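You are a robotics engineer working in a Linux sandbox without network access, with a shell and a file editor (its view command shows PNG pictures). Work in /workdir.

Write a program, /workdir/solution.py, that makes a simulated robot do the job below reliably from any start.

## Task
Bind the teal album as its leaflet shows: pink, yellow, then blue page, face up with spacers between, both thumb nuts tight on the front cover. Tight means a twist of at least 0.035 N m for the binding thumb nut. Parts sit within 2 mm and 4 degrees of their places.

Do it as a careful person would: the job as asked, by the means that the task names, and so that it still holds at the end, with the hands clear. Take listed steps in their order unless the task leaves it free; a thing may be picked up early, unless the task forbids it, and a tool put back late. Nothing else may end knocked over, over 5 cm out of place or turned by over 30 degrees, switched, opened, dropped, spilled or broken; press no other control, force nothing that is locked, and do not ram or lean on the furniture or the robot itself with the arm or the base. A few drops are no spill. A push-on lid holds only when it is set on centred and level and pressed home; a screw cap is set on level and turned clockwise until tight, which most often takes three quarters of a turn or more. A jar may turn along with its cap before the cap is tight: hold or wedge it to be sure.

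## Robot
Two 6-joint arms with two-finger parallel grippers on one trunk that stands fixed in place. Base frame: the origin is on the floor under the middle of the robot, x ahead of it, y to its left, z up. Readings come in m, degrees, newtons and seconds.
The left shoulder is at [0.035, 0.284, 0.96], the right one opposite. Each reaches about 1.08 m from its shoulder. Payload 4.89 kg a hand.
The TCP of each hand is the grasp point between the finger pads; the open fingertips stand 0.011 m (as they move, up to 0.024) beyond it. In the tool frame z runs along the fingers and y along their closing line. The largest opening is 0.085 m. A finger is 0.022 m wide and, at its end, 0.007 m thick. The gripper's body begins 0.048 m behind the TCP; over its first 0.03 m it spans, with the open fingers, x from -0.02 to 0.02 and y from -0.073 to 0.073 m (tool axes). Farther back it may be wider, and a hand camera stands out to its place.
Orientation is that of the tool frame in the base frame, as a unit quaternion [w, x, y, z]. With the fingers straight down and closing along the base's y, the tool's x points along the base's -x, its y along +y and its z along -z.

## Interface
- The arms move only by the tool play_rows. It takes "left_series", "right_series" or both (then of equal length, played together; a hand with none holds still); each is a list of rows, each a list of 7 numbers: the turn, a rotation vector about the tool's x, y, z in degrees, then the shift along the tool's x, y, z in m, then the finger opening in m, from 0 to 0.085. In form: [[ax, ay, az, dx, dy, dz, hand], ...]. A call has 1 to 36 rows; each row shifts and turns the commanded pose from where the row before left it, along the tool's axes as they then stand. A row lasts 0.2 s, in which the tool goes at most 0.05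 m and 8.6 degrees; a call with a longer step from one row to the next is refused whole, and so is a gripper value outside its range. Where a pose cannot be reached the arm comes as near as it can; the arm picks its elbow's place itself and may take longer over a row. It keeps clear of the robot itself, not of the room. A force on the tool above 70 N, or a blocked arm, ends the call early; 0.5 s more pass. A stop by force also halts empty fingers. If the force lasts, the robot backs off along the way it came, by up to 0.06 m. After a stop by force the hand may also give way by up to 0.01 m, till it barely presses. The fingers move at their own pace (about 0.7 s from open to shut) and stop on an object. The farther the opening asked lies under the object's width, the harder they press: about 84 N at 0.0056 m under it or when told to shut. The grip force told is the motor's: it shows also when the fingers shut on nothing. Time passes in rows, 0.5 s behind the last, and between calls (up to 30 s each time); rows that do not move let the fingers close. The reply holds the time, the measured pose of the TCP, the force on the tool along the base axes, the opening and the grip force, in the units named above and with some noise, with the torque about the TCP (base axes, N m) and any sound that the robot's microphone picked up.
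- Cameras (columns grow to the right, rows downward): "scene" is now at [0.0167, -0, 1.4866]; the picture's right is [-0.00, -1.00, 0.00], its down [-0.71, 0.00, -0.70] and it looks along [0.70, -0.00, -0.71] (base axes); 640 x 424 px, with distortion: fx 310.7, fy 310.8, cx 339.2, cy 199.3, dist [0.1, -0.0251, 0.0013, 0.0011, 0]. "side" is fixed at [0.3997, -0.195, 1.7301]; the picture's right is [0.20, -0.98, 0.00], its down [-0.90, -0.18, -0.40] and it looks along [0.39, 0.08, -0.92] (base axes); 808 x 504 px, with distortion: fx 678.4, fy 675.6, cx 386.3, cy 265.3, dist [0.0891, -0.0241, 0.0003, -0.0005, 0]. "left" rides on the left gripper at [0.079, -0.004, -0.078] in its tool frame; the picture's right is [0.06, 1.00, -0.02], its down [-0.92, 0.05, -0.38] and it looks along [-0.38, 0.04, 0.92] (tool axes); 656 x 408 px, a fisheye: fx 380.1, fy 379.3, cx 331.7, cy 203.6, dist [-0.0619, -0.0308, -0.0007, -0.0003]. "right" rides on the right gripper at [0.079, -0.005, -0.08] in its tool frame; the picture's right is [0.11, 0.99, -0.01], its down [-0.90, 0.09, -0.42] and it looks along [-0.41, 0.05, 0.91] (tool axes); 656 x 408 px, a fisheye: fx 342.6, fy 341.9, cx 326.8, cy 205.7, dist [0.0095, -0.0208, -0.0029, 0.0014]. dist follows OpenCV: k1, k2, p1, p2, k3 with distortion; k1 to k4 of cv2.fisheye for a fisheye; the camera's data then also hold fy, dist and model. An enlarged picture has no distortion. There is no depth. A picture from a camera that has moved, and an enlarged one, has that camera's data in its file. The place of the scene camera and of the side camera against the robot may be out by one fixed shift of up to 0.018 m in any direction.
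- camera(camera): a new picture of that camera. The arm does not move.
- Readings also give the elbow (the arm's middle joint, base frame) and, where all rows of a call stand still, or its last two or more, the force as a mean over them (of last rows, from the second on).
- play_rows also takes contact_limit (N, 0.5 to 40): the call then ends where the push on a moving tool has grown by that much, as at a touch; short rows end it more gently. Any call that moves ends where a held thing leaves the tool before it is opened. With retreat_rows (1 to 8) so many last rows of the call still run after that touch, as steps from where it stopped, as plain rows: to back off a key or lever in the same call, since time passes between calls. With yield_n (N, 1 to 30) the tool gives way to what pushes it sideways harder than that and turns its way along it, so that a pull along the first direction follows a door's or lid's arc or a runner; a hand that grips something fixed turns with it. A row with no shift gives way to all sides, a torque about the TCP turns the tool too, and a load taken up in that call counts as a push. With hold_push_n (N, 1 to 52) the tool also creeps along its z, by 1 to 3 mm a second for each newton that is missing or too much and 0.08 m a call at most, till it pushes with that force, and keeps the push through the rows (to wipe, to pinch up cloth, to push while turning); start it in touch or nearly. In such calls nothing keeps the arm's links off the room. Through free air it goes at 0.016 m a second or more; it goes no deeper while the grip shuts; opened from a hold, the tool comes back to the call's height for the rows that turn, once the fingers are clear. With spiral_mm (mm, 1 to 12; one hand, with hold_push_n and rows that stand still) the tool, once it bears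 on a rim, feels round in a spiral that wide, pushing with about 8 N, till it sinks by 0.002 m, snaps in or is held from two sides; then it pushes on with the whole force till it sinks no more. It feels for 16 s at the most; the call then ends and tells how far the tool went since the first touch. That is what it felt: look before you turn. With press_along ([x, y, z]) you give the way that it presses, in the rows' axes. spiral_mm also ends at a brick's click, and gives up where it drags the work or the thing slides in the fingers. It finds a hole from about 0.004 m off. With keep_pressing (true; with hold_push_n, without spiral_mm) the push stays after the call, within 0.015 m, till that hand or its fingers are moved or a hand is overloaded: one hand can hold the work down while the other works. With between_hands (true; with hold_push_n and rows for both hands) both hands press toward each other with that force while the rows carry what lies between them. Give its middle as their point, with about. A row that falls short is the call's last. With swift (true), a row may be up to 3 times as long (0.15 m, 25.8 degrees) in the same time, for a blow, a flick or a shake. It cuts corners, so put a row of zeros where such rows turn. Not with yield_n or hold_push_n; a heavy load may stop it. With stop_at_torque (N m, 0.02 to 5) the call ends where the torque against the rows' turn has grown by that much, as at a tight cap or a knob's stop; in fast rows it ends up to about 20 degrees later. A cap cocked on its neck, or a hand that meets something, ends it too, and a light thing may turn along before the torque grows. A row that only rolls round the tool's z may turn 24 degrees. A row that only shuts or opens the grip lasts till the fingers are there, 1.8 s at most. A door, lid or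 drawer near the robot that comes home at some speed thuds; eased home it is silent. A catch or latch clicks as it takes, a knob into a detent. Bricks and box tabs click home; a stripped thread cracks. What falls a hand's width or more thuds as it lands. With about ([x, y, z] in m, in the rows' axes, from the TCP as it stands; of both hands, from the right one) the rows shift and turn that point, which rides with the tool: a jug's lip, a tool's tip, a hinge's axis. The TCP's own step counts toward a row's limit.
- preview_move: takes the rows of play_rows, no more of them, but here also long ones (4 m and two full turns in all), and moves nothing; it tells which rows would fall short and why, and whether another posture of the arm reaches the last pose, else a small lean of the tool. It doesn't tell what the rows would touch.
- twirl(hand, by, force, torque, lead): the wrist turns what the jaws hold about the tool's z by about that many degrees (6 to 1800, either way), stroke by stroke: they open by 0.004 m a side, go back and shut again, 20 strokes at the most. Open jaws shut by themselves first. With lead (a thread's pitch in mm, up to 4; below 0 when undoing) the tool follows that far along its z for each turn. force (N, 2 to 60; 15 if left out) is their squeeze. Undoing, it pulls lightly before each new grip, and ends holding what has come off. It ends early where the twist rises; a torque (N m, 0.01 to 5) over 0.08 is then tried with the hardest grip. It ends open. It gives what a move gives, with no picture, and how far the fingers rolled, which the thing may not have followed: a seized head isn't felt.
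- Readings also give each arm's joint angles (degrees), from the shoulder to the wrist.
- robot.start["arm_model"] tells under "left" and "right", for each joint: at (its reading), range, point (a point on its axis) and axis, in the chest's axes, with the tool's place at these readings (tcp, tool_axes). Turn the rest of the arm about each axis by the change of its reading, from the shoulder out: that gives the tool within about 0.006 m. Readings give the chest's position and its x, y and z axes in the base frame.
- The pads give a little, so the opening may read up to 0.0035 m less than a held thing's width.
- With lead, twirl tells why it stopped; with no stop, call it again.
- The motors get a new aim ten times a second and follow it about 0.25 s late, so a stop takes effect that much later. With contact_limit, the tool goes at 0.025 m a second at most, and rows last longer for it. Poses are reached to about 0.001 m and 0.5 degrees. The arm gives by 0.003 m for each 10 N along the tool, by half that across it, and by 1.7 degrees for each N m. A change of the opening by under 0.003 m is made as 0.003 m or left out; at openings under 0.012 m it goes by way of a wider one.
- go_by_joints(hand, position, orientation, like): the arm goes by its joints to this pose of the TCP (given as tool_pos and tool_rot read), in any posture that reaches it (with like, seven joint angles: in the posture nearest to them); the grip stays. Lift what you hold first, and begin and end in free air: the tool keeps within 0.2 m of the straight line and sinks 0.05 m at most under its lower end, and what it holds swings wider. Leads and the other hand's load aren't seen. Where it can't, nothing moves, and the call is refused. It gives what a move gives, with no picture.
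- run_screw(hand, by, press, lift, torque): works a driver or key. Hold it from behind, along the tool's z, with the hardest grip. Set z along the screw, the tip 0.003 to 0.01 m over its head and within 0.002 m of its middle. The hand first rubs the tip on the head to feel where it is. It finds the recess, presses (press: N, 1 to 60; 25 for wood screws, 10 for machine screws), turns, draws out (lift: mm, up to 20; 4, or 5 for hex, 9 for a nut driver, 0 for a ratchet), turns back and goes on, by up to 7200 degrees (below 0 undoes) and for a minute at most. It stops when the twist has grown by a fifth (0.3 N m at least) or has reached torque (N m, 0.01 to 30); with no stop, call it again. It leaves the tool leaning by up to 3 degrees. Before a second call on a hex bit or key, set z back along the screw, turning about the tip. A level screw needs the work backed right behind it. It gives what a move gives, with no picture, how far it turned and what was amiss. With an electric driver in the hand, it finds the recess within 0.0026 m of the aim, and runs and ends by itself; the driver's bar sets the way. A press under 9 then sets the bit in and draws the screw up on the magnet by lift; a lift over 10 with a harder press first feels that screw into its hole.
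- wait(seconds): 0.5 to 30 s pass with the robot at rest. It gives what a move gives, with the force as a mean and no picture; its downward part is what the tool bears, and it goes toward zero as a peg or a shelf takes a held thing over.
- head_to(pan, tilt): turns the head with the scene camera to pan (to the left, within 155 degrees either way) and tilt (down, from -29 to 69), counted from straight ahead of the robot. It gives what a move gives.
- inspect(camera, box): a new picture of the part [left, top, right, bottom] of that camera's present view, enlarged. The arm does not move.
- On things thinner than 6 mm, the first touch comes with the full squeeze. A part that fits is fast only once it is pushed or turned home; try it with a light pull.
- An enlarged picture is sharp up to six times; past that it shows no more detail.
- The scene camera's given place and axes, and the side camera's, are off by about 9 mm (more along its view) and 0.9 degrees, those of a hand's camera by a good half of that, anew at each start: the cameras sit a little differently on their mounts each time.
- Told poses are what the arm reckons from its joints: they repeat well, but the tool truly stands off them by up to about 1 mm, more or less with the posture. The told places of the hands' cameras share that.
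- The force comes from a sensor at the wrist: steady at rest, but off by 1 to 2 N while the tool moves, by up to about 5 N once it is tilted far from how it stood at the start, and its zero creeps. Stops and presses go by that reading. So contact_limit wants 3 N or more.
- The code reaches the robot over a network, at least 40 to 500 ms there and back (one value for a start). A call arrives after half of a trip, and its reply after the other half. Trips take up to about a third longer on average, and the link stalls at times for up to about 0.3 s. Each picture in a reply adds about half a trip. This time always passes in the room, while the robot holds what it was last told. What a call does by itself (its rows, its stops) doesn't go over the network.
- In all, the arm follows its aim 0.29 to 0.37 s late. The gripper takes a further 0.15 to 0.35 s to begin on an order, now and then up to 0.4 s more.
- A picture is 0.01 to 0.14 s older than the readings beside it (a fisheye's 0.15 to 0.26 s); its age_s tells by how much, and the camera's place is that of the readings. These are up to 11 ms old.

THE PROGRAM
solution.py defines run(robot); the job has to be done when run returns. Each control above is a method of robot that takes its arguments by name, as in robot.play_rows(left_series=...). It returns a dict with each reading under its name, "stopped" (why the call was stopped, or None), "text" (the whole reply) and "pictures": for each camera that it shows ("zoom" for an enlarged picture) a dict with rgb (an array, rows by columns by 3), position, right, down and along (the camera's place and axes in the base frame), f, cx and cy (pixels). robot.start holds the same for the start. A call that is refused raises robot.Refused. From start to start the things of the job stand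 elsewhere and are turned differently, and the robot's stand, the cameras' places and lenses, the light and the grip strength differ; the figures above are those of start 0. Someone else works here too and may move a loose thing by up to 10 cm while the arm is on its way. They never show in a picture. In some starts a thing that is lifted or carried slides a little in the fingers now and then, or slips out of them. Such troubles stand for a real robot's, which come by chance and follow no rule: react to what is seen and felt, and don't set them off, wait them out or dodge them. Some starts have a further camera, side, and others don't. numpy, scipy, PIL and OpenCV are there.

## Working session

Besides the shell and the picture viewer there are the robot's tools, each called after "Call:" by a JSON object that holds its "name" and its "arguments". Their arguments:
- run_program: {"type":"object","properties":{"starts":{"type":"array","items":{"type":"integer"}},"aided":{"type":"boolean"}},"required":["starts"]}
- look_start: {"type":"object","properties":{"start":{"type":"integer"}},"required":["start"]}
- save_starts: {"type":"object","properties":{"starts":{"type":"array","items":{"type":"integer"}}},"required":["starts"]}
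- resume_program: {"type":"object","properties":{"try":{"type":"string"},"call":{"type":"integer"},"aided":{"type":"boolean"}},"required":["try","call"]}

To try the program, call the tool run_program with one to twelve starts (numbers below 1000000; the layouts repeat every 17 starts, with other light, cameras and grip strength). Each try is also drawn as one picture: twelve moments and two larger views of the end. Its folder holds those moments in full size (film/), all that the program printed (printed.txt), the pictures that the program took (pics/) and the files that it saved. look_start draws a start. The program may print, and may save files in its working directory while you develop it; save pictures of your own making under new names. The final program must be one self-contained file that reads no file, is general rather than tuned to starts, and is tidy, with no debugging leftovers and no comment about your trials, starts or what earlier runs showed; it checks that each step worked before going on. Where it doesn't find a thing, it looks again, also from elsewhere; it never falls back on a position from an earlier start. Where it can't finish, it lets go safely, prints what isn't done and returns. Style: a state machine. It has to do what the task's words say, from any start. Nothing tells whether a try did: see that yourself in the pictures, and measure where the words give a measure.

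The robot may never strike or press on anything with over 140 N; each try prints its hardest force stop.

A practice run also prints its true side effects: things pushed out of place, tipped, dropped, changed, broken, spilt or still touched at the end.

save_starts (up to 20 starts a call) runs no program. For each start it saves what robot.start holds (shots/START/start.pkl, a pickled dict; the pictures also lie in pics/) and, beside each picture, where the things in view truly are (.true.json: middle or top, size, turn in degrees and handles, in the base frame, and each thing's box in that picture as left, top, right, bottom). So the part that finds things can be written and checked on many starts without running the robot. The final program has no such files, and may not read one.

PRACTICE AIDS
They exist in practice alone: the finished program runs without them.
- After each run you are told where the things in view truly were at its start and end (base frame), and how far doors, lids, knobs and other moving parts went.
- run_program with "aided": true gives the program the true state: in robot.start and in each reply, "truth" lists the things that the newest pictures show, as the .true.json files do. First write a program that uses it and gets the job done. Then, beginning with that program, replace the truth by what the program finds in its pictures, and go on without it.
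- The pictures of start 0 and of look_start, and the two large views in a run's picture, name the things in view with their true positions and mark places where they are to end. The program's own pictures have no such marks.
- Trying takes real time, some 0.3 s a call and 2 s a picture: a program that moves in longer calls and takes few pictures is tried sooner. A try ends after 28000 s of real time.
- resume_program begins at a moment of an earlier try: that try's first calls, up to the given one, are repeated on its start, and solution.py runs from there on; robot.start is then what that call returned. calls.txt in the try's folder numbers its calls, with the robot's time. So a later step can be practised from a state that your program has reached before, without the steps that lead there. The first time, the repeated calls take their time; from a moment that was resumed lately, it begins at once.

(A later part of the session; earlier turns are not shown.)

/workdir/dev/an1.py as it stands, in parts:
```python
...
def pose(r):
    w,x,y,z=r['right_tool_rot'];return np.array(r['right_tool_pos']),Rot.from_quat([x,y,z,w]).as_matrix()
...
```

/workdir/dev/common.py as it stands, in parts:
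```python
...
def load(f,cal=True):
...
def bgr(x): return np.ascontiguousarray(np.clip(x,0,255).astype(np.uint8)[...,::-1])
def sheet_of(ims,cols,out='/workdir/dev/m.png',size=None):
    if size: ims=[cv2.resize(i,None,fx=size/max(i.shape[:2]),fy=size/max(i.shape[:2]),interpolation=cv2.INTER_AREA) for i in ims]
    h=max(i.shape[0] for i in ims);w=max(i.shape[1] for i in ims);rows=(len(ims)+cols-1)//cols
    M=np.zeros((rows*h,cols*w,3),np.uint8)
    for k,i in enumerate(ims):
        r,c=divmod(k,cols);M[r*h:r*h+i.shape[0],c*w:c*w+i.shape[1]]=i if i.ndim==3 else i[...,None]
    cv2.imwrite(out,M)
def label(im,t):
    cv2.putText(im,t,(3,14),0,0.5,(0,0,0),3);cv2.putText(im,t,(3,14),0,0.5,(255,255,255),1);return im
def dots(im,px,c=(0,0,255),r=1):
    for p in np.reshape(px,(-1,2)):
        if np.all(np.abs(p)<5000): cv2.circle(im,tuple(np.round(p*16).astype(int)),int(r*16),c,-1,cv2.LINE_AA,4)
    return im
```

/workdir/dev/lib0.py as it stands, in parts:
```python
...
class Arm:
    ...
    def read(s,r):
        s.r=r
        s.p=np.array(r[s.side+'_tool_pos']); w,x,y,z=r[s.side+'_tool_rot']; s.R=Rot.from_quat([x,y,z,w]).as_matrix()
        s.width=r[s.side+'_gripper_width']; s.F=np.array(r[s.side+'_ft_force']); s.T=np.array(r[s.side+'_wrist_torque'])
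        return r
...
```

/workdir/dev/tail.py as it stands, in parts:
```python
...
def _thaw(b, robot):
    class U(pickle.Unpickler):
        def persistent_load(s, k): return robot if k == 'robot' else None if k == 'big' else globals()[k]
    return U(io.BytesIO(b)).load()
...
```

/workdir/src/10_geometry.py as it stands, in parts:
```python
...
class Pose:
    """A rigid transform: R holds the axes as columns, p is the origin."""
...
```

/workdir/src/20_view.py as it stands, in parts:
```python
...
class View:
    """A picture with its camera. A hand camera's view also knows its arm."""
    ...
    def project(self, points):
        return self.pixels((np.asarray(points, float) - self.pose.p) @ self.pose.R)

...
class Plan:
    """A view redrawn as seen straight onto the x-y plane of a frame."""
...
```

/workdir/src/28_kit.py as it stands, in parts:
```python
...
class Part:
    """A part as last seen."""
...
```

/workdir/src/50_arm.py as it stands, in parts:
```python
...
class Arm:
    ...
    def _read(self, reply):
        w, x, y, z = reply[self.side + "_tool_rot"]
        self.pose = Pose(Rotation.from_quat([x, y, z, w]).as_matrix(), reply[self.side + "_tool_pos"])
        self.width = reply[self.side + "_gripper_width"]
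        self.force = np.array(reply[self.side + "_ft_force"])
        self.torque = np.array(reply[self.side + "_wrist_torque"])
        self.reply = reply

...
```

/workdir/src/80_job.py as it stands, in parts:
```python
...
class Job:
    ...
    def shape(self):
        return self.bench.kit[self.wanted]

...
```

```bash
cd /workdir && cut -c1-190 runs/008_start0/notes.txt | head -48; ls runs/008_start0/pics | head -8; ls runs/008_start0/pics | wc -l; cut -c1-190 runs/008_start19/notes.txt | head -60
```

```text
#0 t0 cpu0 ORIENT spacer 
#4 t9 cpu0 CALIBRATE spacer 
#37 t71 cpu2 SURVEY spacer right w85.3 F[-0.1 -0.7 -0.6] album [758.    8.1 750.5] -48.3
#45 t112 cpu16 CHOOSE spacer right w85.3 F[-0.5 -0.2  0.4]
#48 t125 cpu17 GRASP spacer left w85.3 F[-0.1  0.4 -0.6]
#54 t138 cpu17 ALIGN spacer left w17.6 F[ 0.2 -0.2 -1. ] hold [-0.1  0.4 17.3] tilt 0.2
#56 t142 cpu17 THREAD spacer left w17.6 F[-0.3  0.7 -0.5] hold [ 0.1  0.1 17.1] tilt 0.2 album [757.    7.9 750. ] -48.5
#64 t160 cpu17 VERIFY spacer left w26.6 F[ 0.  -0.6 -0.1]
#70 t171 cpu17 RECOVER spacer left w85.3 F[ 0.3  0.7 -0.1]
#71 t173 cpu17 CHOOSE spacer left w85.3 F[ 0.2  0.6 -0.2]
#74 t185 cpu18 GRASP spacer right w85.3 F[-0.2 -0.2  0.4]
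#80 t198 cpu18 ALIGN spacer right w17.6 F[ 0.2 -0.3 -0.5] hold [ 0.3  0.7 18. ] tilt 0.2
#82 t203 cpu18 THREAD spacer right w17.6 F[ 0.  -1.  -0.2] hold [ 0.3 -0.2 18.5] tilt 0.2 album [760.8   4.5 750.8] -48.3
   #88 play_rows stopped: stopped in row 27 (right hand): the force on the tool changed by as much as was asked; the commanded pose now lies on the row's line, as far along as the tool got
#88 t216 cpu18 RECOVER spacer right w17.3 F[ 0.5 -0.8  0.7] hold [ 0.3 -0.2 18.5] tilt 0.2
#90 t219 cpu18 ALIGN spacer right w17.3 F[-0.3 -0.5 -0.3] hold [ 0.3 -0.2 18.5] tilt 0.2
#92 t221 cpu19 THREAD spacer right w17.3 F[-0.2 -1.   0.2] hold [ 0.3 -0.2 18.5] tilt 0.3 album [760.6   4.4 750.6] -48.3
   #98 play_rows stopped: stopped in row 15 (right hand): the force on the tool changed by as much as was asked; the commanded pose now lies on the row's line, as far along as the tool got
#98 t232 cpu19 RECOVER spacer right w17.3 F[-0.2 -0.7  0.5] hold [ 0.3 -0.2 18.5] tilt 0.3
#100 t235 cpu19 ALIGN spacer right w17.3 F[ 0.  -0.7  0.2] hold [ 0.3 -0.2 18.5] tilt 0.3
#102 t237 cpu19 THREAD spacer right w17.3 F[-0.1 -1.   0.1] hold [ 0.3 -0.2 18.5] tilt 0.7 album [760.7   4.6 750.9] -48.3
   #106 play_rows stopped: stopped in row 16 (right hand): the force on the tool changed by as much as was asked; the commanded pose now lies on the row's line, as far along as the tool got
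#106 t246 cpu19 RECOVER spacer right w17.3 F[ 0.1 -0.9  0.3] hold [ 0.3 -0.2 18.5] tilt 0.7
#108 t248 cpu19 ALIGN spacer right w17.3 F[ 0.5 -0.3 -0.5] hold [ 0.3 -0.2 18.5] tilt 0.7
#110 t251 cpu19 THREAD spacer right w17.3 F[ 0.1 -0.8 -0.3] hold [ 0.2 -0.2 18.6] tilt 0.5 album [760.7   4.9 750.9] -48.3
   #114 play_rows stopped: stopped in row 16 (right hand): the force on the tool changed by as much as was asked; the commanded pose now lies on the row's line, as far along as the tool got
#114 t259 cpu19 RECOVER spacer right w17.3 F[-0.5 -1.   1.6] hold [ 0.2 -0.2 18.6] tilt 0.5
#116 t262 cpu19 ALIGN spacer right w17.3 F[-0.2 -0.5 -0.2] hold [ 0.2 -0.2 18.6] tilt 0.5
#118 t264 cpu19 THREAD spacer right w17.3 F[-0.1 -0.9  0. ] hold [ 0.2 -0.2 18.5] tilt 0.6 album [760.6   4.8 750.8] -48.2
   #124 play_rows stopped: stopped in row 16 (right hand): the force on the tool changed by as much as was asked; the commanded pose now lies on the row's line, as far along as the tool got
#124 t275 cpu19 RECOVER spacer right w17.3 F[ 0.1 -0.7  1.4] hold [ 0.2 -0.2 18.5] tilt 0.6
#126 t278 cpu19 ALIGN spacer right w17.3 F[ 0.2 -0.8 -0.4] hold [ 0.2 -0.2 18.5] tilt 0.6
#128 t280 cpu19 THREAD spacer right w17.3 F[ 0.1 -0.9 -0.2] hold [ 0.2 -0.2 18.5] tilt 0.8 album [760.5   4.9 750.8] -48.3
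   #132 play_rows stopped: stopped in row 16 (right hand): the force on the tool changed by as much as was asked; the commanded pose now lies on the row's line, as far along as the tool got
#132 t289 cpu19 RECOVER spacer right w17.3 F[ 0.1 -0.7  0.8] hold [ 0.2 -0.2 18.5] tilt 0.8
#134 t291 cpu19 ALIGN spacer right w17.3 F[ 0.3 -0.6 -0.6] hold [ 0.2 -0.2 18.5] tilt 0.8
#136 t294 cpu19 THREAD spacer right w17.3 F[ 0.2 -0.9  0.2] hold [ 0.4 -0.3 18.4] tilt 0.6 album [760.3   4.8 751. ] -48.2
   #142 play_rows stopped: stopped in row 26 (right hand): the force on the tool changed by as much as was asked; the commanded pose now lies on the row's line, as far along as the tool got
#142 t306 cpu19 RECOVER spacer right w17.3 F[-0.1 -0.4  1. ] hold [ 0.4 -0.3 18.4] tilt 0.6
#144 t310 cpu19 ALIGN spacer right w17.3 F[ 0.  -0.5 -0.1] hold [ 0.4 -0.3 18.4] tilt 0.6
#146 t312 cpu19 THREAD spacer right w17.3 F[ 0.  -0.8  0. ] hold [ 0.4 -0.2 18.3] tilt 0.2 album [760.1   5.1 750.6] -48.4
   #152 play_rows stopped: stopped in row 26 (right hand): the force on the tool changed by as much as was asked; the commanded pose now lies on the row's line, as far along as the tool got
#152 t326 cpu19 RECOVER spacer right w17.3 F[ 0.  -0.3  1.1] hold [ 0.4 -0.2 18.3] tilt 0.2
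#154 t329 cpu19 ALIGN spacer right w17.3 F[ 0.6 -0.7 -0.4] hold [ 0.4 -0.2 18.3] tilt 0.2
#156 t331 cpu20 THREAD spacer right w17.3 F[ 0.  -0.8  0. ] hold [ 0.4 -0.3 18.3] tilt 0.4 album [759.8   5.1 750.7] -48.3
   #162 play_rows stopped: stopped in row 16 (right hand): the force on the tool changed by as much as was asked; the commanded pose now lies on the row's line, as far along as the tool got
#162 t342 cpu20 RECOVER spacer right w17.3 F[ 0.  -0.5 -0.1] hold [ 0.4 -0.3 18.3] tilt 0.4
#164 t344 cpu20 ALIGN spacer right w17.3 F[ 0.1 -0.5 -0.6] hold [ 0.4 -0.3 18.3] tilt 0.4
000_left.json
000_left.png
000_right.json
000_right.png
000_scene.json
000_scene.png
000_side.json
000_side.png
86
#0 t0 cpu0 ORIENT spacer 
#4 t9 cpu0 CALIBRATE spacer 
#43 t82 cpu3 SURVEY spacer left w85.1 F[-0.4 -0.2  0.1] album [635.1 162.4 755.1] -39.7
#50 t106 cpu9 CHOOSE spacer right w85.1 F[ 0.2  0.  -0.5]
#53 t117 cpu9 GRASP spacer left w85.1 F[-0.5  0.   0.6]
#60 t129 cpu10 ALIGN spacer left w16.8 F[-0.3  0.2 -0.6] hold [ 0.8 -0.2 17.9] tilt 0.1
#62 t132 cpu10 THREAD spacer left w16.8 F[-0.4  0.  -0.1] hold [ 1.   0.2 17.6] tilt 0.5 album [634.8 162.4 755.2] -39.7
#70 t150 cpu10 VERIFY spacer left w25.5 F[-0.5 -0.5 -0.7]
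#72 t152 cpu10 CHOOSE pink page left w85.1 F[-0.4 -0.4 -0.8]
#74 t156 cpu10 GRASP pink page left w85.1 F[-0.7  0.2  0.4]
#80 t167 cpu10 ALIGN pink page left w25.5 F[-0.5  0.  -0.4] hold [54.2 -0.1 24.1] tilt 0.1
#89 t175 cpu11 THREAD pink page left w25.5 F[-0.3 -0.4  0. ] hold [54.2  0.2 24.1] tilt 0.1 album [635.6 161.9 755.1] -39.3
   #95 play_rows stopped: stopped in row 21 (left hand): the force on the tool changed by as much as was asked; the commanded pose now lies on the row's line, as far along as the tool got
#95 t186 cpu11 RECOVER pink page left w25.5 F[-0.5  0.2  0.7] hold [54.2  0.2 24.1] tilt 0.1
#97 t189 cpu11 ALIGN pink page left w25.5 F[ 0.  -0.4 -0.4] hold [54.2  0.2 24.1] tilt 0.1
#106 t196 cpu11 RECOVER pink page left w25.5 F[-0.2 -0.1 -0.6] hold [54.4  0.3 21.1] tilt 3.5
#107 t198 cpu11 ALIGN pink page left w25.5 F[-0.1 -0.2 -0.4] hold [54.4  0.3 21.1] tilt 3.5
#113 t202 cpu11 THREAD pink page left w25.5 F[ 0.1 -0.2 -0.3] hold [54.4  0.3 21.2] tilt 3.5 album [635.2 162.4 755.6] -38.8
   #119 play_rows stopped: stopped in row 28 (left hand): the force on the tool changed by as much as was asked; the commanded pose now lies on the row's line, as far along as the tool got
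#121 t219 cpu11 VERIFY pink page left w34.7 F[-0.2 -0.5 -0.5]
#123 t221 cpu11 CHOOSE spacer left w85.1 F[-0.2 -0.1 -0.5]
#125 t225 cpu12 GRASP spacer left w85.1 F[-0.6  0.2  0.3]
#131 t236 cpu12 ALIGN spacer left w16.8 F[ 0.  -0.4 -0.4] hold [-0.6  0.  18. ] tilt 5.3
#133 t240 cpu12 THREAD spacer left w16.8 F[-0.3 -0.4 -0.3] hold [-0.4  0.1 17.7] tilt 5.2 album [635.2 162.8 755.4] -39.4
   #136 play_rows stopped: stopped in row 15 (left hand): the force on the tool changed by as much as was asked; the commanded pose now lies on the row's line, as far along as the tool got
#136 t247 cpu12 RECOVER spacer left w16.8 F[-0.2 -0.1  0.8] hold [-0.4  0.1 17.7] tilt 5.2
#138 t250 cpu12 ALIGN spacer left w16.8 F[-0.2  0.2 -0.4] hold [-0.4  0.1 17.7] tilt 5.2
#140 t252 cpu12 THREAD spacer left w16.8 F[ 0.  -0.5  0.2] hold [-0.4  0.1 17.7] tilt 5.3 album [635.5 162.9 755.4] -39.5
   #146 play_rows stopped: stopped in row 15 (left hand): the force on the tool changed by as much as was asked; the commanded pose now lies on the row's line, as far along as the tool got
#146 t262 cpu12 RECOVER spacer left w16.8 F[ 0.1 -0.3 -0.7] hold [-0.4  0.1 17.7] tilt 5.3
#148 t265 cpu12 ALIGN spacer left w16.8 F[ 0.1 -0.7 -0.7] hold [-0.4  0.1 17.7] tilt 5.3
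#150 t267 cpu12 THREAD spacer left w16.8 F[-0.2 -1.  -0.1] hold [-0.3  0.1 17.7] tilt 5.3 album [635.1 163.2 755.2] -39.7
   #156 play_rows stopped: stopped in row 15 (left hand): the force on the tool changed by as much as was asked; the commanded pose now lies on the row's line, as far along as the tool got
#156 t278 cpu12 RECOVER spacer left w16.8 F[-1.  -0.5  1.1] hold [-0.3  0.1 17.7] tilt 5.3
#158 t280 cpu12 ALIGN spacer left w16.8 F[-0.2 -0.5 -0.5] hold [-0.3  0.1 17.7] tilt 5.3
#160 t282 cpu12 THREAD spacer left w16.8 F[-0.1 -0.9 -0.1] hold [-0.4  0.1 17.7] tilt 5.3 album [634.9 163.  755.2] -39.7
#168 t299 cpu12 VERIFY spacer left w25.5 F[ 0.2 -0.6  0.1]
#170 t302 cpu12 CHOOSE yellow page left w85.1 F[ 0.2 -0.5 -0.1]
#172 t306 cpu12 GRASP yellow page left w85.1 F[-0.4  0.2  0.4]
#180 t319 cpu12 ALIGN yellow page left w25.5 F[-0.2  0.   0.1] hold [53.7 -0.  24.7] tilt 0.1
#189 t327 cpu13 RECOVER yellow page left w25.5 F[-0.9 -0.3  0.7] hold [54.   0.1 24.5] tilt 0.2
#190 t329 cpu13 ALIGN yellow page left w25.5 F[-0.6 -0.2  0.5] hold [54.   0.1 24.5] tilt 0.2
#199 t336 cpu13 RECOVER yellow page left w25.5 F[-0.6 -0.1  0.6] hold [54.   0.1 24.5] tilt 0.2
#200 t338 cpu13 ALIGN yellow page left w25.5 F[-0.7 -0.4  0.6] hold [54.   0.1 24.5] tilt 0.2
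#209 t345 cpu14 RECOVER yellow page left w25.5 F[-0.6 -0.4  0.4] hold [54.   0.1 24.5] tilt 0.2
#210 t347 cpu14 ALIGN yellow page left w25.5 F[-0.5 -0.3  0.5] hold [54.   0.1 24.5] tilt 0.2
#219 t354 cpu14 RECOVER yellow page left w25.5 F[-0.6 -0.2  0.5] hold [54.   0.1 24.5] tilt 0.2
#220 t356 cpu14 ALIGN yellow page left w25.5 F[-0.8 -0.4  0.6] hold [54.   0.1 24.5] tilt 0.2
#229 t362 cpu15 RECOVER yellow page left w25.5 F[-0.4 -0.1  0.4] hold [54.   0.1 24.5] tilt 0.2
#230 t364 cpu15 ALIGN yellow page left w25.5 F[-0.7 -0.3  0.6] hold [54.   0.1 24.5] tilt 0.2
#239 t371 cpu15 RECOVER yellow page left w25.5 F[-0.7 -0.4  0.7] hold [54.   0.1 24.5] tilt 0.2
#240 t373 cpu15 ALIGN yellow page left w25.5 F[-0.7 -0.3  0.4] hold [54.   0.1 24.5] tilt 0.2
#249 t380 cpu16 RECOVER yellow page left w25.5 F[-1.  -0.3  0.5] hold [54.   0.1 24.5] tilt 0.2
#250 t382 cpu16 ALIGN yellow page left w25.5 F[-0.7 -0.2  0.5] hold [54.   0.1 24.5] tilt 0.2
#259 t389 cpu16 RECOVER yellow page left w25.5 F[-0.8 -0.1  0.5] hold [54.   0.1 24.5] tilt 0.2
#260 t391 cpu16 ALIGN yellow page left w25.5 F[-0.6 -0.2  0.7] hold [54.   0.1 24.5] tilt 0.2
#269 t397 cpu17 RECOVER yellow page left w25.5 F[-0.8 -0.1  0.5] hold [54.   0.1 24.5] tilt 0.2
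#270 t399 cpu17 ALIGN yellow page left w25.5 F[-0.6 -0.1  0.6] hold [54.   0.1 24.5] tilt 0.2
#279 t406 cpu17 RECOVER yellow page left w25.5 F[-0.8 -0.2  0.6] hold [54.   0.1 24.5] tilt 0.2
#280 t408 cpu17 ALIGN yellow page left w25.5 F[-0.6 -0.1  0.7] hold [54.   0.1 24.5] tilt 0.2
```

View /workdir/runs/008_start19/film.png

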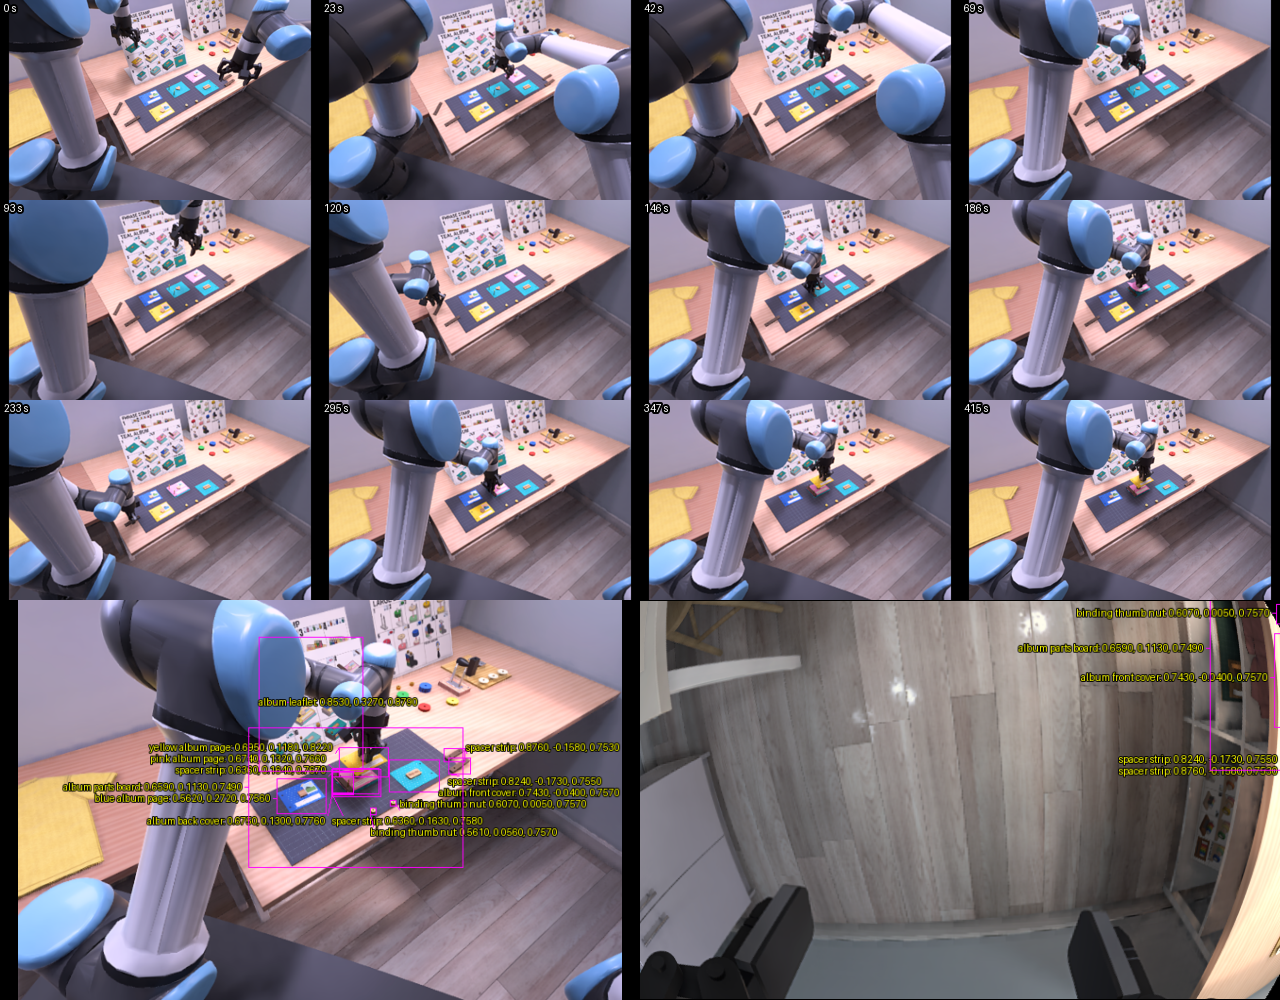

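```bash
cd /workdir/dev && cat >> common.py <<'E'
exec(open('/workdir/dev/tail.py').read())
class Run:
    def __init__(s,name):
        s.dir=glob.glob(f'/workdir/runs/{name}')[0];d=pickle.load(open(s.dir+'/log.pkl','rb'));s.log=d['log'];s.states=d['states'];s.start=d['start']
        s.name=s.dir.split('/')[-1]
        fs=sorted((f for f in glob.glob(s.dir+'/pics/*.png') if not f.split('/')[-1].startswith('000')),key=lambda f:int(f.split('/')[-1].split('_')[0]))
        s.files={}
        for cam in ('zoom','scene'):
            calls=[k+1 for k,l in enumerate(s.log) if isinstance(l[2],dict) and cam in l[2]['pictures']]
            s.files.update(zip(calls[::-1],[f for f in fs if cam in f][::-1]))
    def state(s,call): return [x for x in s.states if x[0]<call][-1]
    def job(s,call,after=False):
        x=[x for x in s.states if x[0]>=call] if after else None
        return _thaw((x[0] if x else s.state(call))[2],None)
    def view(s,call):
        n,kw,r=s.log[call-1];j=s.job(call);a={x.side:x for x in j.arms}.get(kw.get('camera'))
        if a: a._read(r)
        p=dict(r['pictures'].get('zoom') or r['pictures']['scene']);p['rgb']=cv2.imread(s.files[call])[...,::-1]
        v=View(p,a);v.job=j;v.arm=a;v.call=call;v.state=s.state(call)[1];return v
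    def views(s,state=None): return [s.view(c) for c in sorted(s.files) if state in (None,s.state(c)[1])]
    def show(s,a,b):
        for k in range(a,b+1):
            n,kw,r=s.log[k-1]
            if isinstance(r,str): print(k,n,r);continue
            side=kw.get('hand') or ('left' if 'left_series' in kw else 'right' if 'right_series' in kw else None)
            if side: print(k,n,len(kw.get(side+'_series',[])),{a:b for a,b in kw.items() if 'series' not in a and a!='hand'},'t',r['clock'],r[side+'_tool_pos'],'F',r[side+'_ft_force'],'T',r[side+'_wrist_torque'],'w',r[side+'_gripper_width'],r[side+'_grip_force'],(r['stopped'] or '')[:60])
def annotate(v,*things):
    im=bgr(v.rgb);cs,_=cv2.findContours(1-v.clear,cv2.RETR_LIST,cv2.CHAIN_APPROX_NONE);cv2.drawContours(im,cs,-1,(0,160,255),1)
    for t in things: dots(im,v.project(t.pose(t.shape.edges.points) if isinstance(t,Part) else t))
    return label(im,f'#{v.call} {v.state}')
E
cat > pics.py <<'E'
from common import *
r=Run(sys.argv[1]);calls=[]
for a in sys.argv[2:]:
    lo,hi=(a.split('-')*2)[:2];calls+=[c for c in sorted(r.files) if int(lo)<=c<=int(hi)]
ims=[]
for c in calls:
    v=r.view(c);j=v.job;T=[]
    if j.bench:
        T.append(j.bench.album(j.bench.kit.tips))
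        if j.hold and v.tool: T.append(Part(j.shape,v.tool@j.hold))
        elif v.state=='GRASP': T.append(j.part)
    ims.append(annotate(v,*T))
sheet_of(ims,min(4,len(ims)),size=480 if len(ims)>3 else 620)
E
python3 pics.py 008_start19 62 82-83 89 133 182-183 122; python3 - <<'E'
from common import *
r=Run('008_start19');r.show(63,70);r.show(90,96);r.show(134,137);r.show(141,147);r.show(161,168);print(r.log[135][2]['text'])
E
```

```text
63 play_rows 4 {} t 134.2 [0.6359, 0.1633, 0.8341] F [-0.3, 0.2, -0.6] T [-0.02, -0.04, 0.0] w 0.0168 35.9 
64 play_rows 3 {} t 135.5 [0.6359, 0.1633, 0.8299] F [-0.3, 0.2, -0.3] T [-0.02, -0.04, 0.0] w 0.0168 35.8 
65 play_rows 2 {} t 136.7 [0.6359, 0.1633, 0.83] F [-0.3, 0.2, -0.1] T [-0.03, -0.04, 0.0] w 0.0168 36.4 
66 play_rows 2 {} t 137.8 [0.6344, 0.1642, 0.8302] F [-0.2, -0.2, -0.4] T [0.02, -0.04, 0.01] w 0.0168 35.9 
67 play_rows 2 {} t 139.0 [0.6356, 0.1634, 0.83] F [-0.3, 0.1, -0.1] T [-0.03, -0.05, 0.01] w 0.0168 35.6 
68 play_rows 31 {'contact_limit': 5} t 145.9 [0.6361, 0.1629, 0.7796] F [-0.5, -0.2, 2.4] T [0.05, -0.08, 0.02] w 0.0168 36.0 
69 play_rows 4 {} t 147.9 [0.6362, 0.1629, 0.7787] F [-0.2, 0.2, 0.1] T [-0.03, -0.04, 0.0] w 0.0255 0.1 
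70 play_rows 6 {} t 149.8 [0.6362, 0.1627, 0.8411] F [-0.5, -0.5, -0.7] T [0.07, -0.09, -0.01] w 0.0255 0.1 
90 play_rows 2 {} t 176.5 [0.6785, 0.128, 0.8353] F [-0.4, -0.7, -0.1] T [0.09, -0.06, -0.02] w 0.0255 35.8 
91 play_rows 3 {} t 177.8 [0.6784, 0.1279, 0.8318] F [-0.6, 0.2, -0.1] T [-0.03, -0.11, -0.01] w 0.0255 35.7 
92 play_rows 2 {} t 179.0 [0.6771, 0.1274, 0.8309] F [-0.6, -0.1, -0.3] T [0.01, -0.09, 0.01] w 0.0255 36.1 
93 play_rows 2 {} t 180.2 [0.6772, 0.1274, 0.8309] F [-0.6, 0.0, -0.1] T [-0.01, -0.1, 0.01] w 0.0255 35.4 
94 play_rows 2 {} t 181.4 [0.6783, 0.1279, 0.8319] F [-0.4, -0.2, -0.3] T [0.02, -0.08, 0.0] w 0.0255 35.8 
95 play_rows 28 {'contact_limit': 5} t 186.2 [0.6778, 0.1283, 0.8039] F [-0.5, 0.2, 0.7] T [-0.02, -0.03, -0.02] w 0.0255 35.3 stopped in row 21 (left hand): the force on the tool changed
96 play_rows 3 {} t 187.5 [0.6778, 0.1282, 0.8039] F [-0.5, 0.2, 0.7] T [-0.01, -0.03, -0.01] w 0.0255 35.6 
134 play_rows 4 {} t 242.3 [0.636, 0.1642, 0.8345] F [-0.1, -0.2, -0.2] T [0.0, 0.01, 0.0] w 0.0168 36.1 
135 play_rows 3 {} t 243.6 [0.636, 0.1641, 0.8304] F [-0.2, -0.1, 0.4] T [0.02, -0.02, 0.02] w 0.0168 35.5 
136 play_rows 27 {'contact_limit': 5} t 247.3 [0.6366, 0.1642, 0.8175] F [-0.2, -0.1, 0.8] T [-0.01, -0.01, 0.02] w 0.0168 35.7 stopped in row 15 (left hand): the force on the tool changed
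137 play_rows 3 {} t 248.6 [0.6366, 0.1642, 0.8176] F [-0.1, 0.2, 0.4] T [-0.05, 0.01, 0.01] w 0.0168 36.2 
141 play_rows 4 {} t 254.0 [0.6366, 0.164, 0.8346] F [-0.3, 0.4, 0.0] T [-0.07, 0.0, 0.01] w 0.0168 36.1 
142 play_rows 3 {} t 255.4 [0.6367, 0.1642, 0.8306] F [0.0, 0.1, 0.1] T [-0.02, 0.01, 0.03] w 0.0168 35.6 
143 play_rows 2 {} t 256.5 [0.6367, 0.1642, 0.8307] F [-0.5, -0.2, 0.3] T [0.02, -0.05, 0.03] w 0.0168 35.9 
144 play_rows 2 {} t 257.7 [0.6367, 0.1642, 0.8307] F [-0.3, 0.0, 0.2] T [-0.01, -0.01, 0.02] w 0.0168 35.7 
145 play_rows 2 {} t 258.8 [0.6357, 0.1636, 0.8307] F [0.0, 0.0, -0.4] T [-0.01, 0.01, 0.02] w 0.0168 35.7 
146 play_rows 27 {'contact_limit': 5} t 262.5 [0.6358, 0.1649, 0.8169] F [0.1, -0.3, -0.7] T [0.03, 0.02, 0.0] w 0.0168 35.8 stopped in row 15 (left hand): the force on the tool changed
147 play_rows 3 {} t 263.8 [0.6357, 0.1648, 0.8171] F [0.1, -0.5, -0.4] T [0.07, 0.03, 0.0] w 0.0168 36.0 
161 play_rows 4 {} t 284.3 [0.6371, 0.1656, 0.8343] F [-0.4, -0.4, 0.1] T [0.05, -0.03, 0.01] w 0.0168 35.9 
162 play_rows 3 {} t 285.7 [0.6371, 0.1654, 0.8298] F [-0.1, -0.3, 0.2] T [0.03, 0.01, 0.02] w 0.0168 36.2 
163 play_rows 2 {} t 286.8 [0.6364, 0.1642, 0.8299] F [0.0, -0.2, 0.1] T [0.02, 0.02, 0.01] w 0.0168 35.7 
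164 play_rows 2 {} t 288.0 [0.6354, 0.1638, 0.8301] F [-0.1, -0.2, 0.6] T [0.05, 0.01, 0.01] w 0.0168 35.5 
165 play_rows 2 {} t 289.1 [0.6352, 0.1648, 0.83] F [-0.2, -0.1, 0.4] T [0.03, -0.01, 0.01] w 0.0168 36.1 
166 play_rows 27 {'contact_limit': 5} t 295.3 [0.6358, 0.165, 0.7887] F [0.0, -0.3, 1.8] T [0.07, 0.01, 0.01] w 0.0168 35.9 
167 play_rows 4 {} t 297.2 [0.6358, 0.1649, 0.7879] F [-0.2, -0.7, 0.6] T [0.08, 0.0, 0.02] w 0.0255 0.1 
168 play_rows 5 {} t 298.9 [0.6358, 0.1655, 0.8424] F [0.2, -0.6, 0.1] T [0.09, 0.05, 0.0] w 0.0255 0.0 
clock: 247.3
left_tool_pos: [0.6366, 0.1642, 0.8175]
left_tool_rot: [-0.037, -0.429, 0.902, -0.024]
left_ft_force: [-0.2, -0.1, 0.8]
left_wrist_torque: [-0.01, -0.01, 0.02]
left_gripper_width: 0.0168
left_grip_force: 35.7
left_joint angles: [9.8, 32.0, 0.0, 99.3, 129.4, 85.3, 60.6]
left_elbow: [0.2811, 0.375, 1.32]
right_tool_pos: [0.3749, -0.5935, 1.1028]
right_tool_rot: [0.001, 0.427, 0.904, 0.001]
right_ft_force: [0.7, 0.0, -0.4]
right_wrist_torque: [-0.02, 0.08, 0.02]
right_gripper_width: 0.0851
right_grip_force: 0.0
right_joint angles: [-50.8, -21.9, 0.0, 113.3, 91.4, 89.9, -0.2]
right_elbow: [-0.0351, -0.293, 1.3539]
left joints allow a turn about the tool's z of: [230.0, -110.0]
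chest position: [-0.0, -0.0, 0.9601]
chest axes: [[1.0, 0.0, 0.0], [0.0, 1.0, 0.0], [0.0, 0.0, 1.0]]
head pan, tilt: [16.2, 50.1]
stopped in row 15 (left hand): the force on the tool changed by as much as was asked; the commanded pose now lies on the row's line, as far along as the tool gotTraceback (most recent call last):
  File "/workdir/dev/pics.py", line 7, in <module>
    v=r.view(c);j=v.job;T=[]
  File "/workdir/dev/common.py", line 64, in view
    if a: a._read(r)
          ~~~~~~~^^^
  File "/workdir/src/50_arm.py", line 59, in _read
    w, x, y, z = reply[self.side + "_tool_rot"]
                 ~~~~~^^^^^^^^^^^^^^^^^^^^^^^^^
KeyError: 'left_tool_rot'
```

View /workdir/dev/m.png

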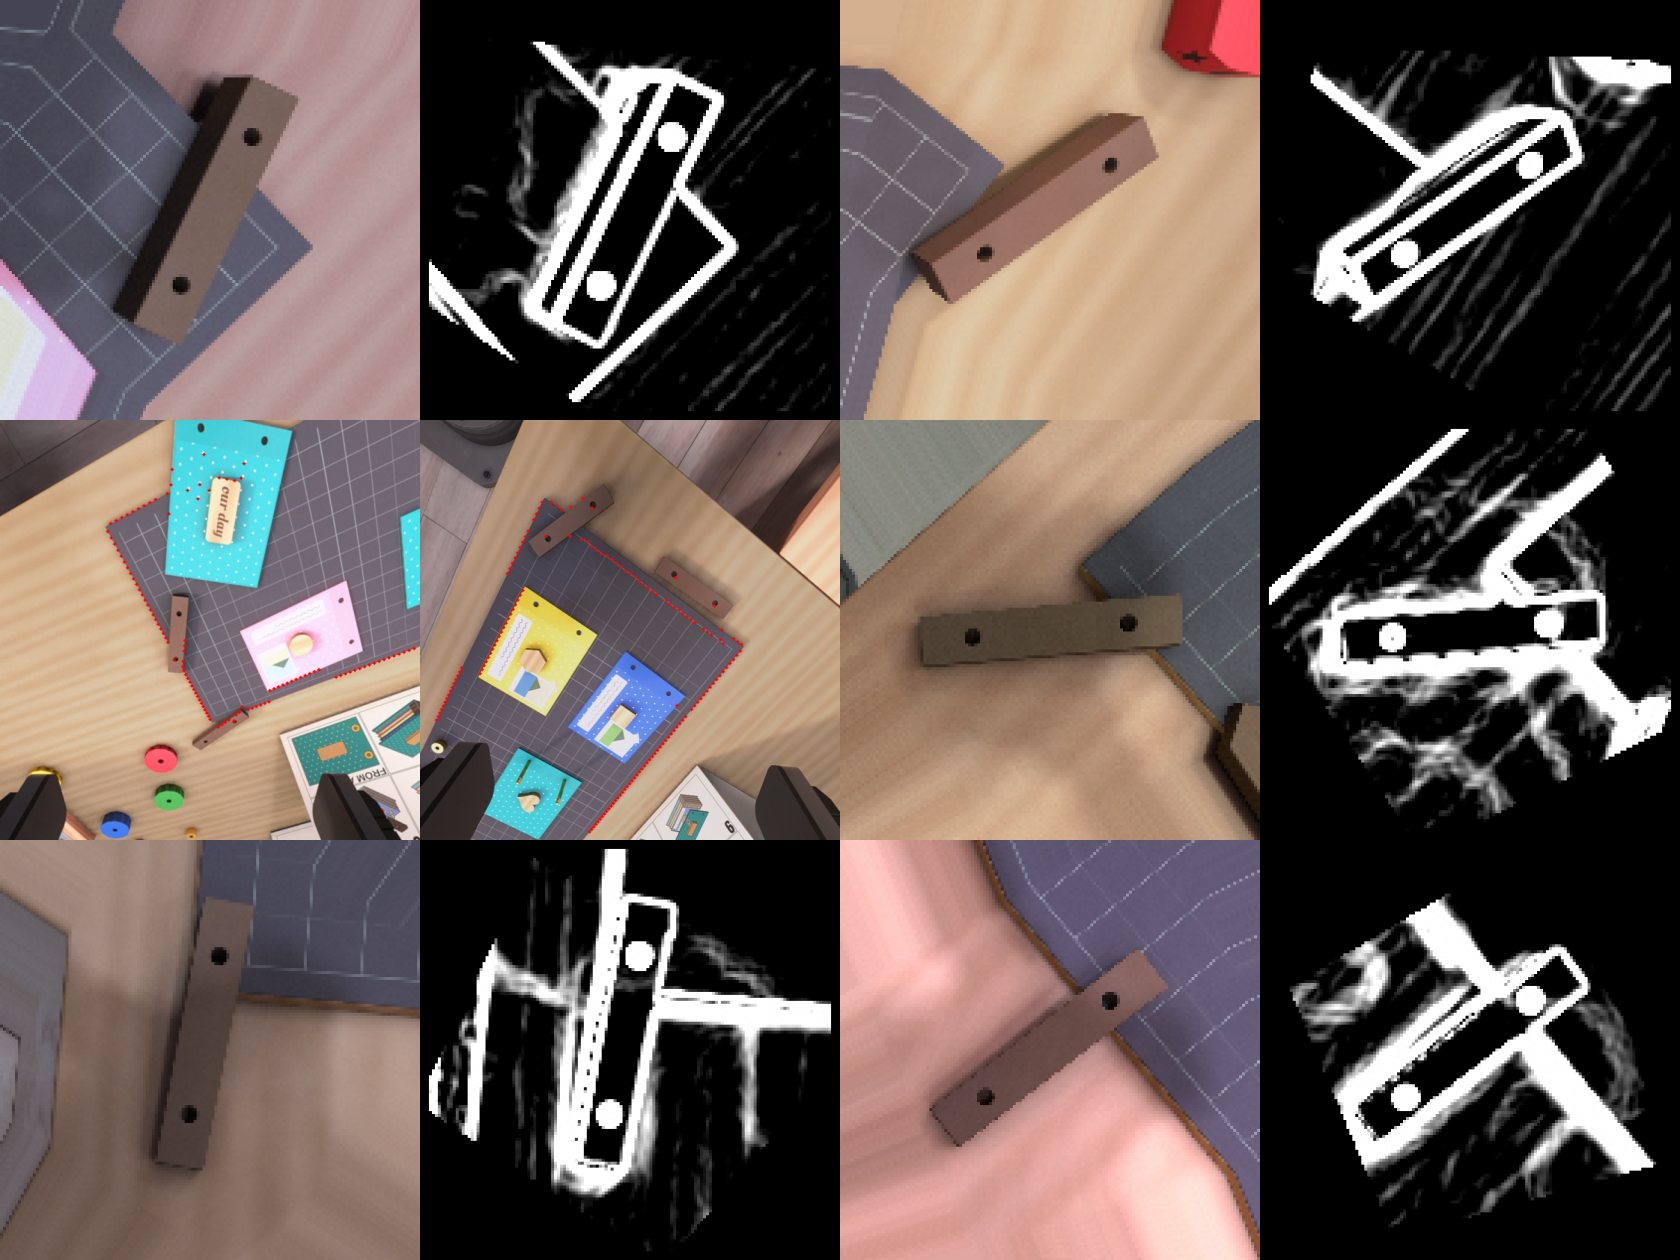

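```bash
cd /workdir/dev && sed -i "s/        if a: a._read(r)/        if a: a._read([l[2] for l in s.log[:call] if 'left_tool_rot' in l[2]][-1])/" common.py && python3 pics.py 008_start19 62 82-83 89 133 182-183 123; python3 - <<'E'
from common import *
r=Run('008_start0');r.show(56,66);r.show(83,89);r.show(93,99)
E
```

```text
57 play_rows 4 {} t 143.8 [0.7584, 0.0071, 0.8306] F [-0.1, 0.6, -0.4] T [-0.09, -0.02, 0.0] w 0.0176 83.4 
58 play_rows 3 {} t 145.2 [0.7581, 0.0073, 0.8272] F [0.5, 0.6, -0.2] T [-0.08, 0.06, 0.0] w 0.0176 84.2 
59 play_rows 2 {} t 146.5 [0.7572, 0.0082, 0.8273] F [0.3, -0.1, 0.1] T [0.03, 0.03, 0.0] w 0.0176 83.5 
60 play_rows 2 {} t 147.8 [0.7572, 0.0082, 0.8272] F [0.2, 0.1, 0.2] T [-0.01, 0.01, 0.0] w 0.0176 83.6 
61 play_rows 2 {} t 149.0 [0.7572, 0.0071, 0.8271] F [0.4, 0.2, -0.2] T [-0.02, 0.06, 0.0] w 0.0176 83.7 
62 play_rows 31 {'contact_limit': 5} t 156.0 [0.7575, 0.0073, 0.7744] F [0.2, 0.6, 2.1] T [-0.03, -0.05, 0.04] w 0.0173 83.6 
63 play_rows 4 {} t 158.1 [0.7572, 0.0073, 0.7737] F [0.2, 0.1, 1.6] T [-0.08, 0.0, 0.02] w 0.0266 0.0 
64 play_rows 6 {} t 160.1 [0.757, 0.0075, 0.8354] F [0.0, -0.6, -0.1] T [0.08, 0.01, -0.02] w 0.0266 0.0 
65 play_rows 4 {} t 162.5 [0.757, 0.0075, 0.8352] F [0.0, -0.2, -0.6] T [0.02, 0.01, -0.03] w 0.0853 0.1 
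83 play_rows 4 {} t 204.5 [0.7605, 0.0048, 0.8335] F [0.1, 0.1, -0.2] T [-0.02, 0.02, -0.01] w 0.0176 84.0 
84 play_rows 3 {} t 205.9 [0.7603, 0.0044, 0.8293] F [-0.6, 0.0, -0.1] T [0.01, -0.08, 0.0] w 0.0176 84.4 
85 play_rows 2 {} t 207.2 [0.7604, 0.0044, 0.8294] F [-0.4, -0.1, 0.1] T [0.01, -0.05, -0.01] w 0.0176 83.6 
86 play_rows 2 {} t 208.4 [0.7615, 0.0057, 0.8293] F [-0.1, -0.3, -0.1] T [0.04, -0.01, -0.01] w 0.0173 83.8 
87 play_rows 2 {} t 209.7 [0.7604, 0.0043, 0.8296] F [-0.1, -0.5, -0.2] T [0.06, 0.01, 0.0] w 0.0173 83.5 
88 play_rows 31 {'contact_limit': 5} t 215.9 [0.7604, 0.0048, 0.7844] F [0.5, -0.8, 0.7] T [0.1, 0.06, 0.0] w 0.0173 83.8 stopped in row 27 (right hand): the force on the tool change
89 play_rows 3 {} t 217.3 [0.7604, 0.0048, 0.7844] F [0.4, -0.8, 0.3] T [0.11, 0.06, 0.01] w 0.0173 83.7 
93 play_rows 4 {} t 223.5 [0.76, 0.0042, 0.8338] F [-0.2, -0.4, -0.5] T [0.05, -0.01, -0.01] w 0.0173 83.6 
94 play_rows 3 {} t 224.9 [0.7599, 0.0045, 0.8293] F [0.0, -0.8, -0.1] T [0.1, 0.01, 0.0] w 0.0173 83.9 
95 play_rows 2 {} t 226.2 [0.7604, 0.0045, 0.8292] F [0.0, -0.9, 0.0] T [0.12, 0.0, -0.01] w 0.0173 84.2 
96 play_rows 2 {} t 227.4 [0.7604, 0.0045, 0.8292] F [0.2, -0.8, 0.1] T [0.1, 0.02, -0.01] w 0.0173 83.7 
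97 play_rows 2 {} t 228.7 [0.7604, 0.0045, 0.8292] F [0.1, -0.9, 0.3] T [0.11, 0.02, -0.01] w 0.0173 84.3 
98 play_rows 31 {'contact_limit': 5} t 232.4 [0.761, 0.0055, 0.8162] F [-0.2, -0.7, 0.5] T [0.1, -0.01, 0.01] w 0.0173 83.6 stopped in row 15 (right hand): the force on the tool change
99 play_rows 3 {} t 233.8 [0.761, 0.0055, 0.8162] F [0.0, -0.7, 0.0] T [0.1, 0.0, 0.0] w 0.0173 83.8 
```

View /workdir/dev/m.png

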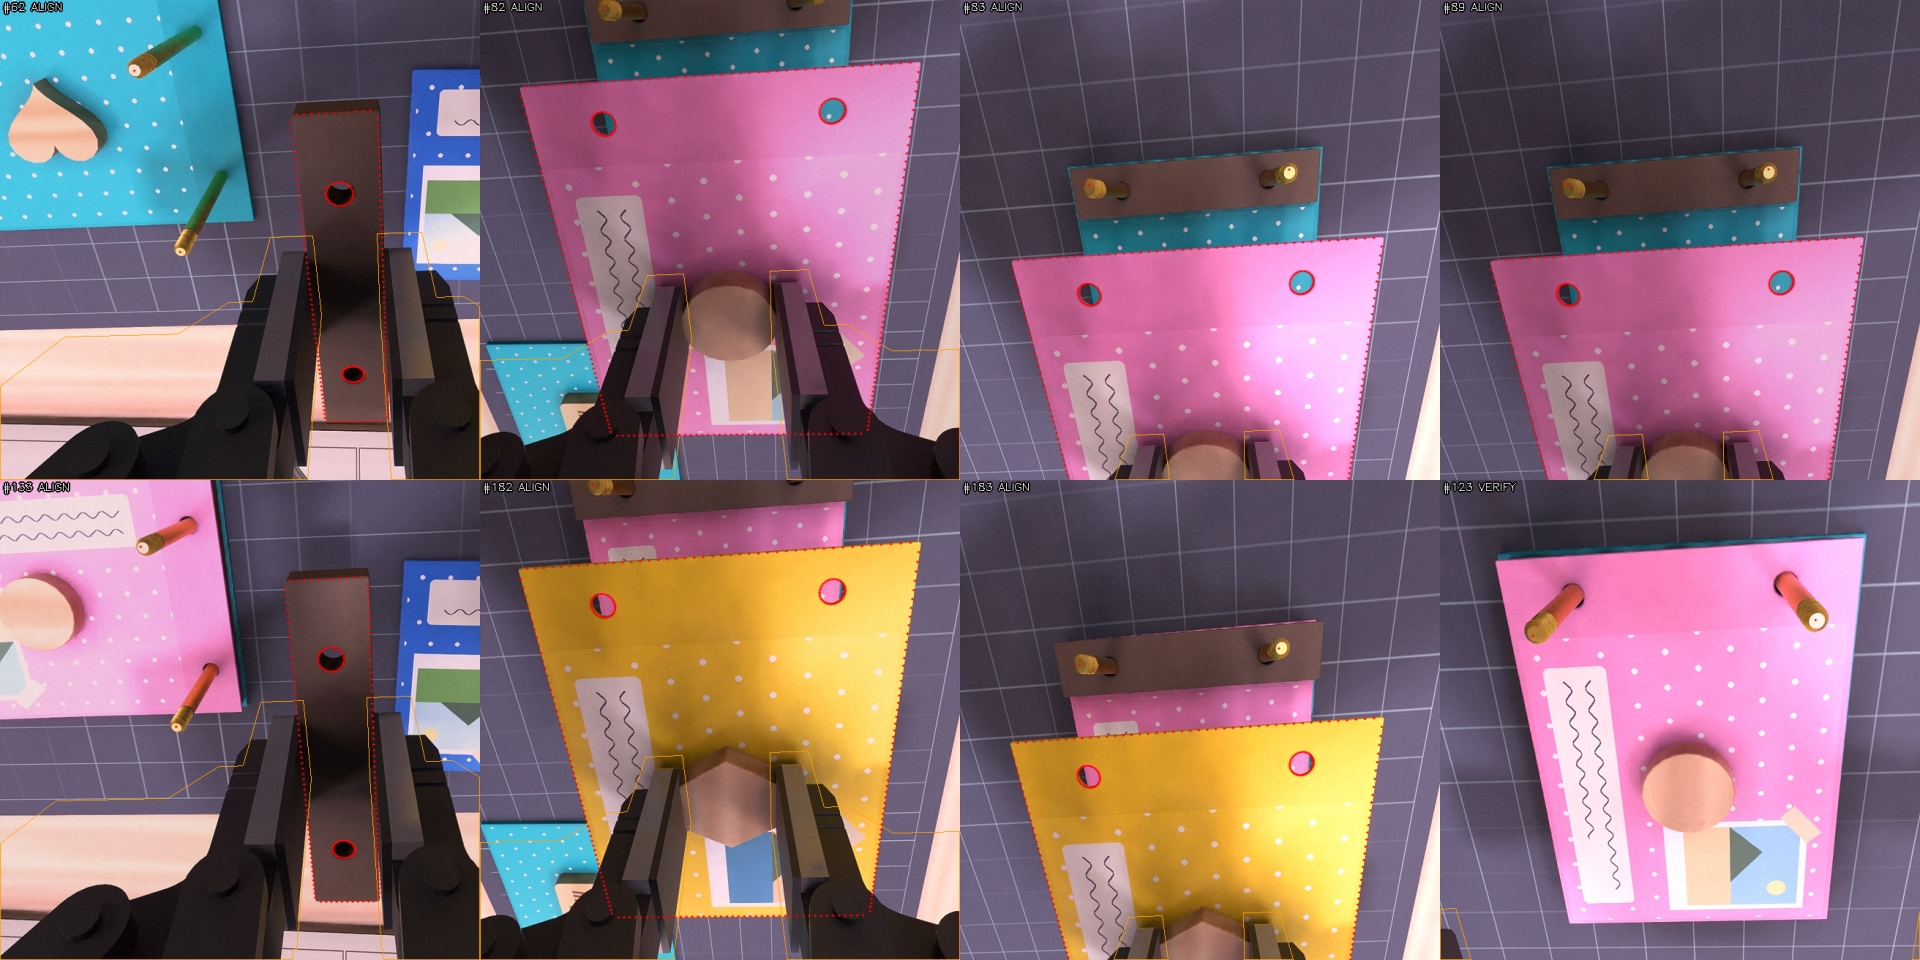

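```bash
cd /workdir/dev && cat > t.py <<'E'
from common import *
ims=[]
r=Run('008_start19')
for c in (83,183,123,133):
    v=r.view(c);b=v.job.bench
    for t in b.album(b.kit.tips):
        p=Plan(v,Pose(None,t),0.008,0.00005);ims.append(bgr(p.rgb*1.3))
r=Run('008_start0');v=r.view(66);ims.append(annotate(v,Part(v.job.shape,v.job.seat)))
r=Run('008_start12');print(open(r.dir+'/notes.txt').read()[:1500])
for v in r.views('CHOOSE')[:1]+r.views('GRASP')[:2]: ims.append(annotate(v,*([v.job.part] if v.job.part else [])))
sheet_of(ims,4,size=440)
E
python3 t.py | cut -c1-150
```

```text
#0 t0 cpu0 ORIENT spacer 
#4 t10 cpu1 CALIBRATE spacer 
#23 t40 cpu1 SURVEY spacer right w85.2 F[-0.1 -0.5 -0.1] album [ 620.  -419.8  745.1] -85.2
#29 t63 cpu15 CHOOSE spacer right w85.2 F[0.  0.5 0.4]
#31 t72 cpu15 GRASP spacer right w85.2 F[ 0.6 -0.2  0. ]
#33 t75 cpu15 RECOVER spacer right w24.9 F[0.2 0.1 0.9]
#35 t78 cpu15 CHOOSE spacer right w24.9 F[-0.2 -0.4  0. ]
#37 t82 cpu17 GRASP spacer right w85.2 F[-0.2 -0.4  0. ]
#43 t95 cpu17 ALIGN spacer right w16.8 F[-0.1  0.   0. ] hold [-0.5 -0.8 18.4] tilt 0.2
#45 t100 cpu17 THREAD spacer right w16.5 F[-0.5  0.1 -0.1] hold [-0.3  0.1 19.8] tilt 0.1 album [ 619.7 -419.3  745.8] -85.2
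   #51 play_rows stopped: stopped in row 24 (right hand): the held thing left the tool; the commanded pose is now the measured one
#51 t112 cpu17 RECOVER spacer right w0.0 F[0.1 0.3 1. ] hold [-0.3  0.1 19.8] tilt 0.1
#53 t115 cpu17 CHOOSE spacer right w0.0 F[ 0.  -0.2 -0.3]
#55 t120 cpu18 GRASP spacer right w84.9 F[-0.2  0.5  0.5]
#61 t131 cpu18 ALIGN spacer right w16.8 F[-0.3  0.  -0.2] hold [-0.4  0.5 19.9] tilt 0.3
#63 t136 cpu18 THREAD spacer right w16.8 F[ 0.6 -0.8  0.4] hold [-0.2  0.3 19.5] tilt 7.6 album [ 619.6 -419.5  745.6] -85.2
   #69 play_rows stopped: stopped in row 12 (right hand): the force on the tool changed by as much as was asked; the commanded pose now lies on the ro
#69 t145 cpu18 RECOVER spacer right w16.8 F[-0.3  0.2  1.4] hold [-0.2  0.3 19.5] tilt 7.6
#71 t148 cpu18 ALIGN spacer 
```

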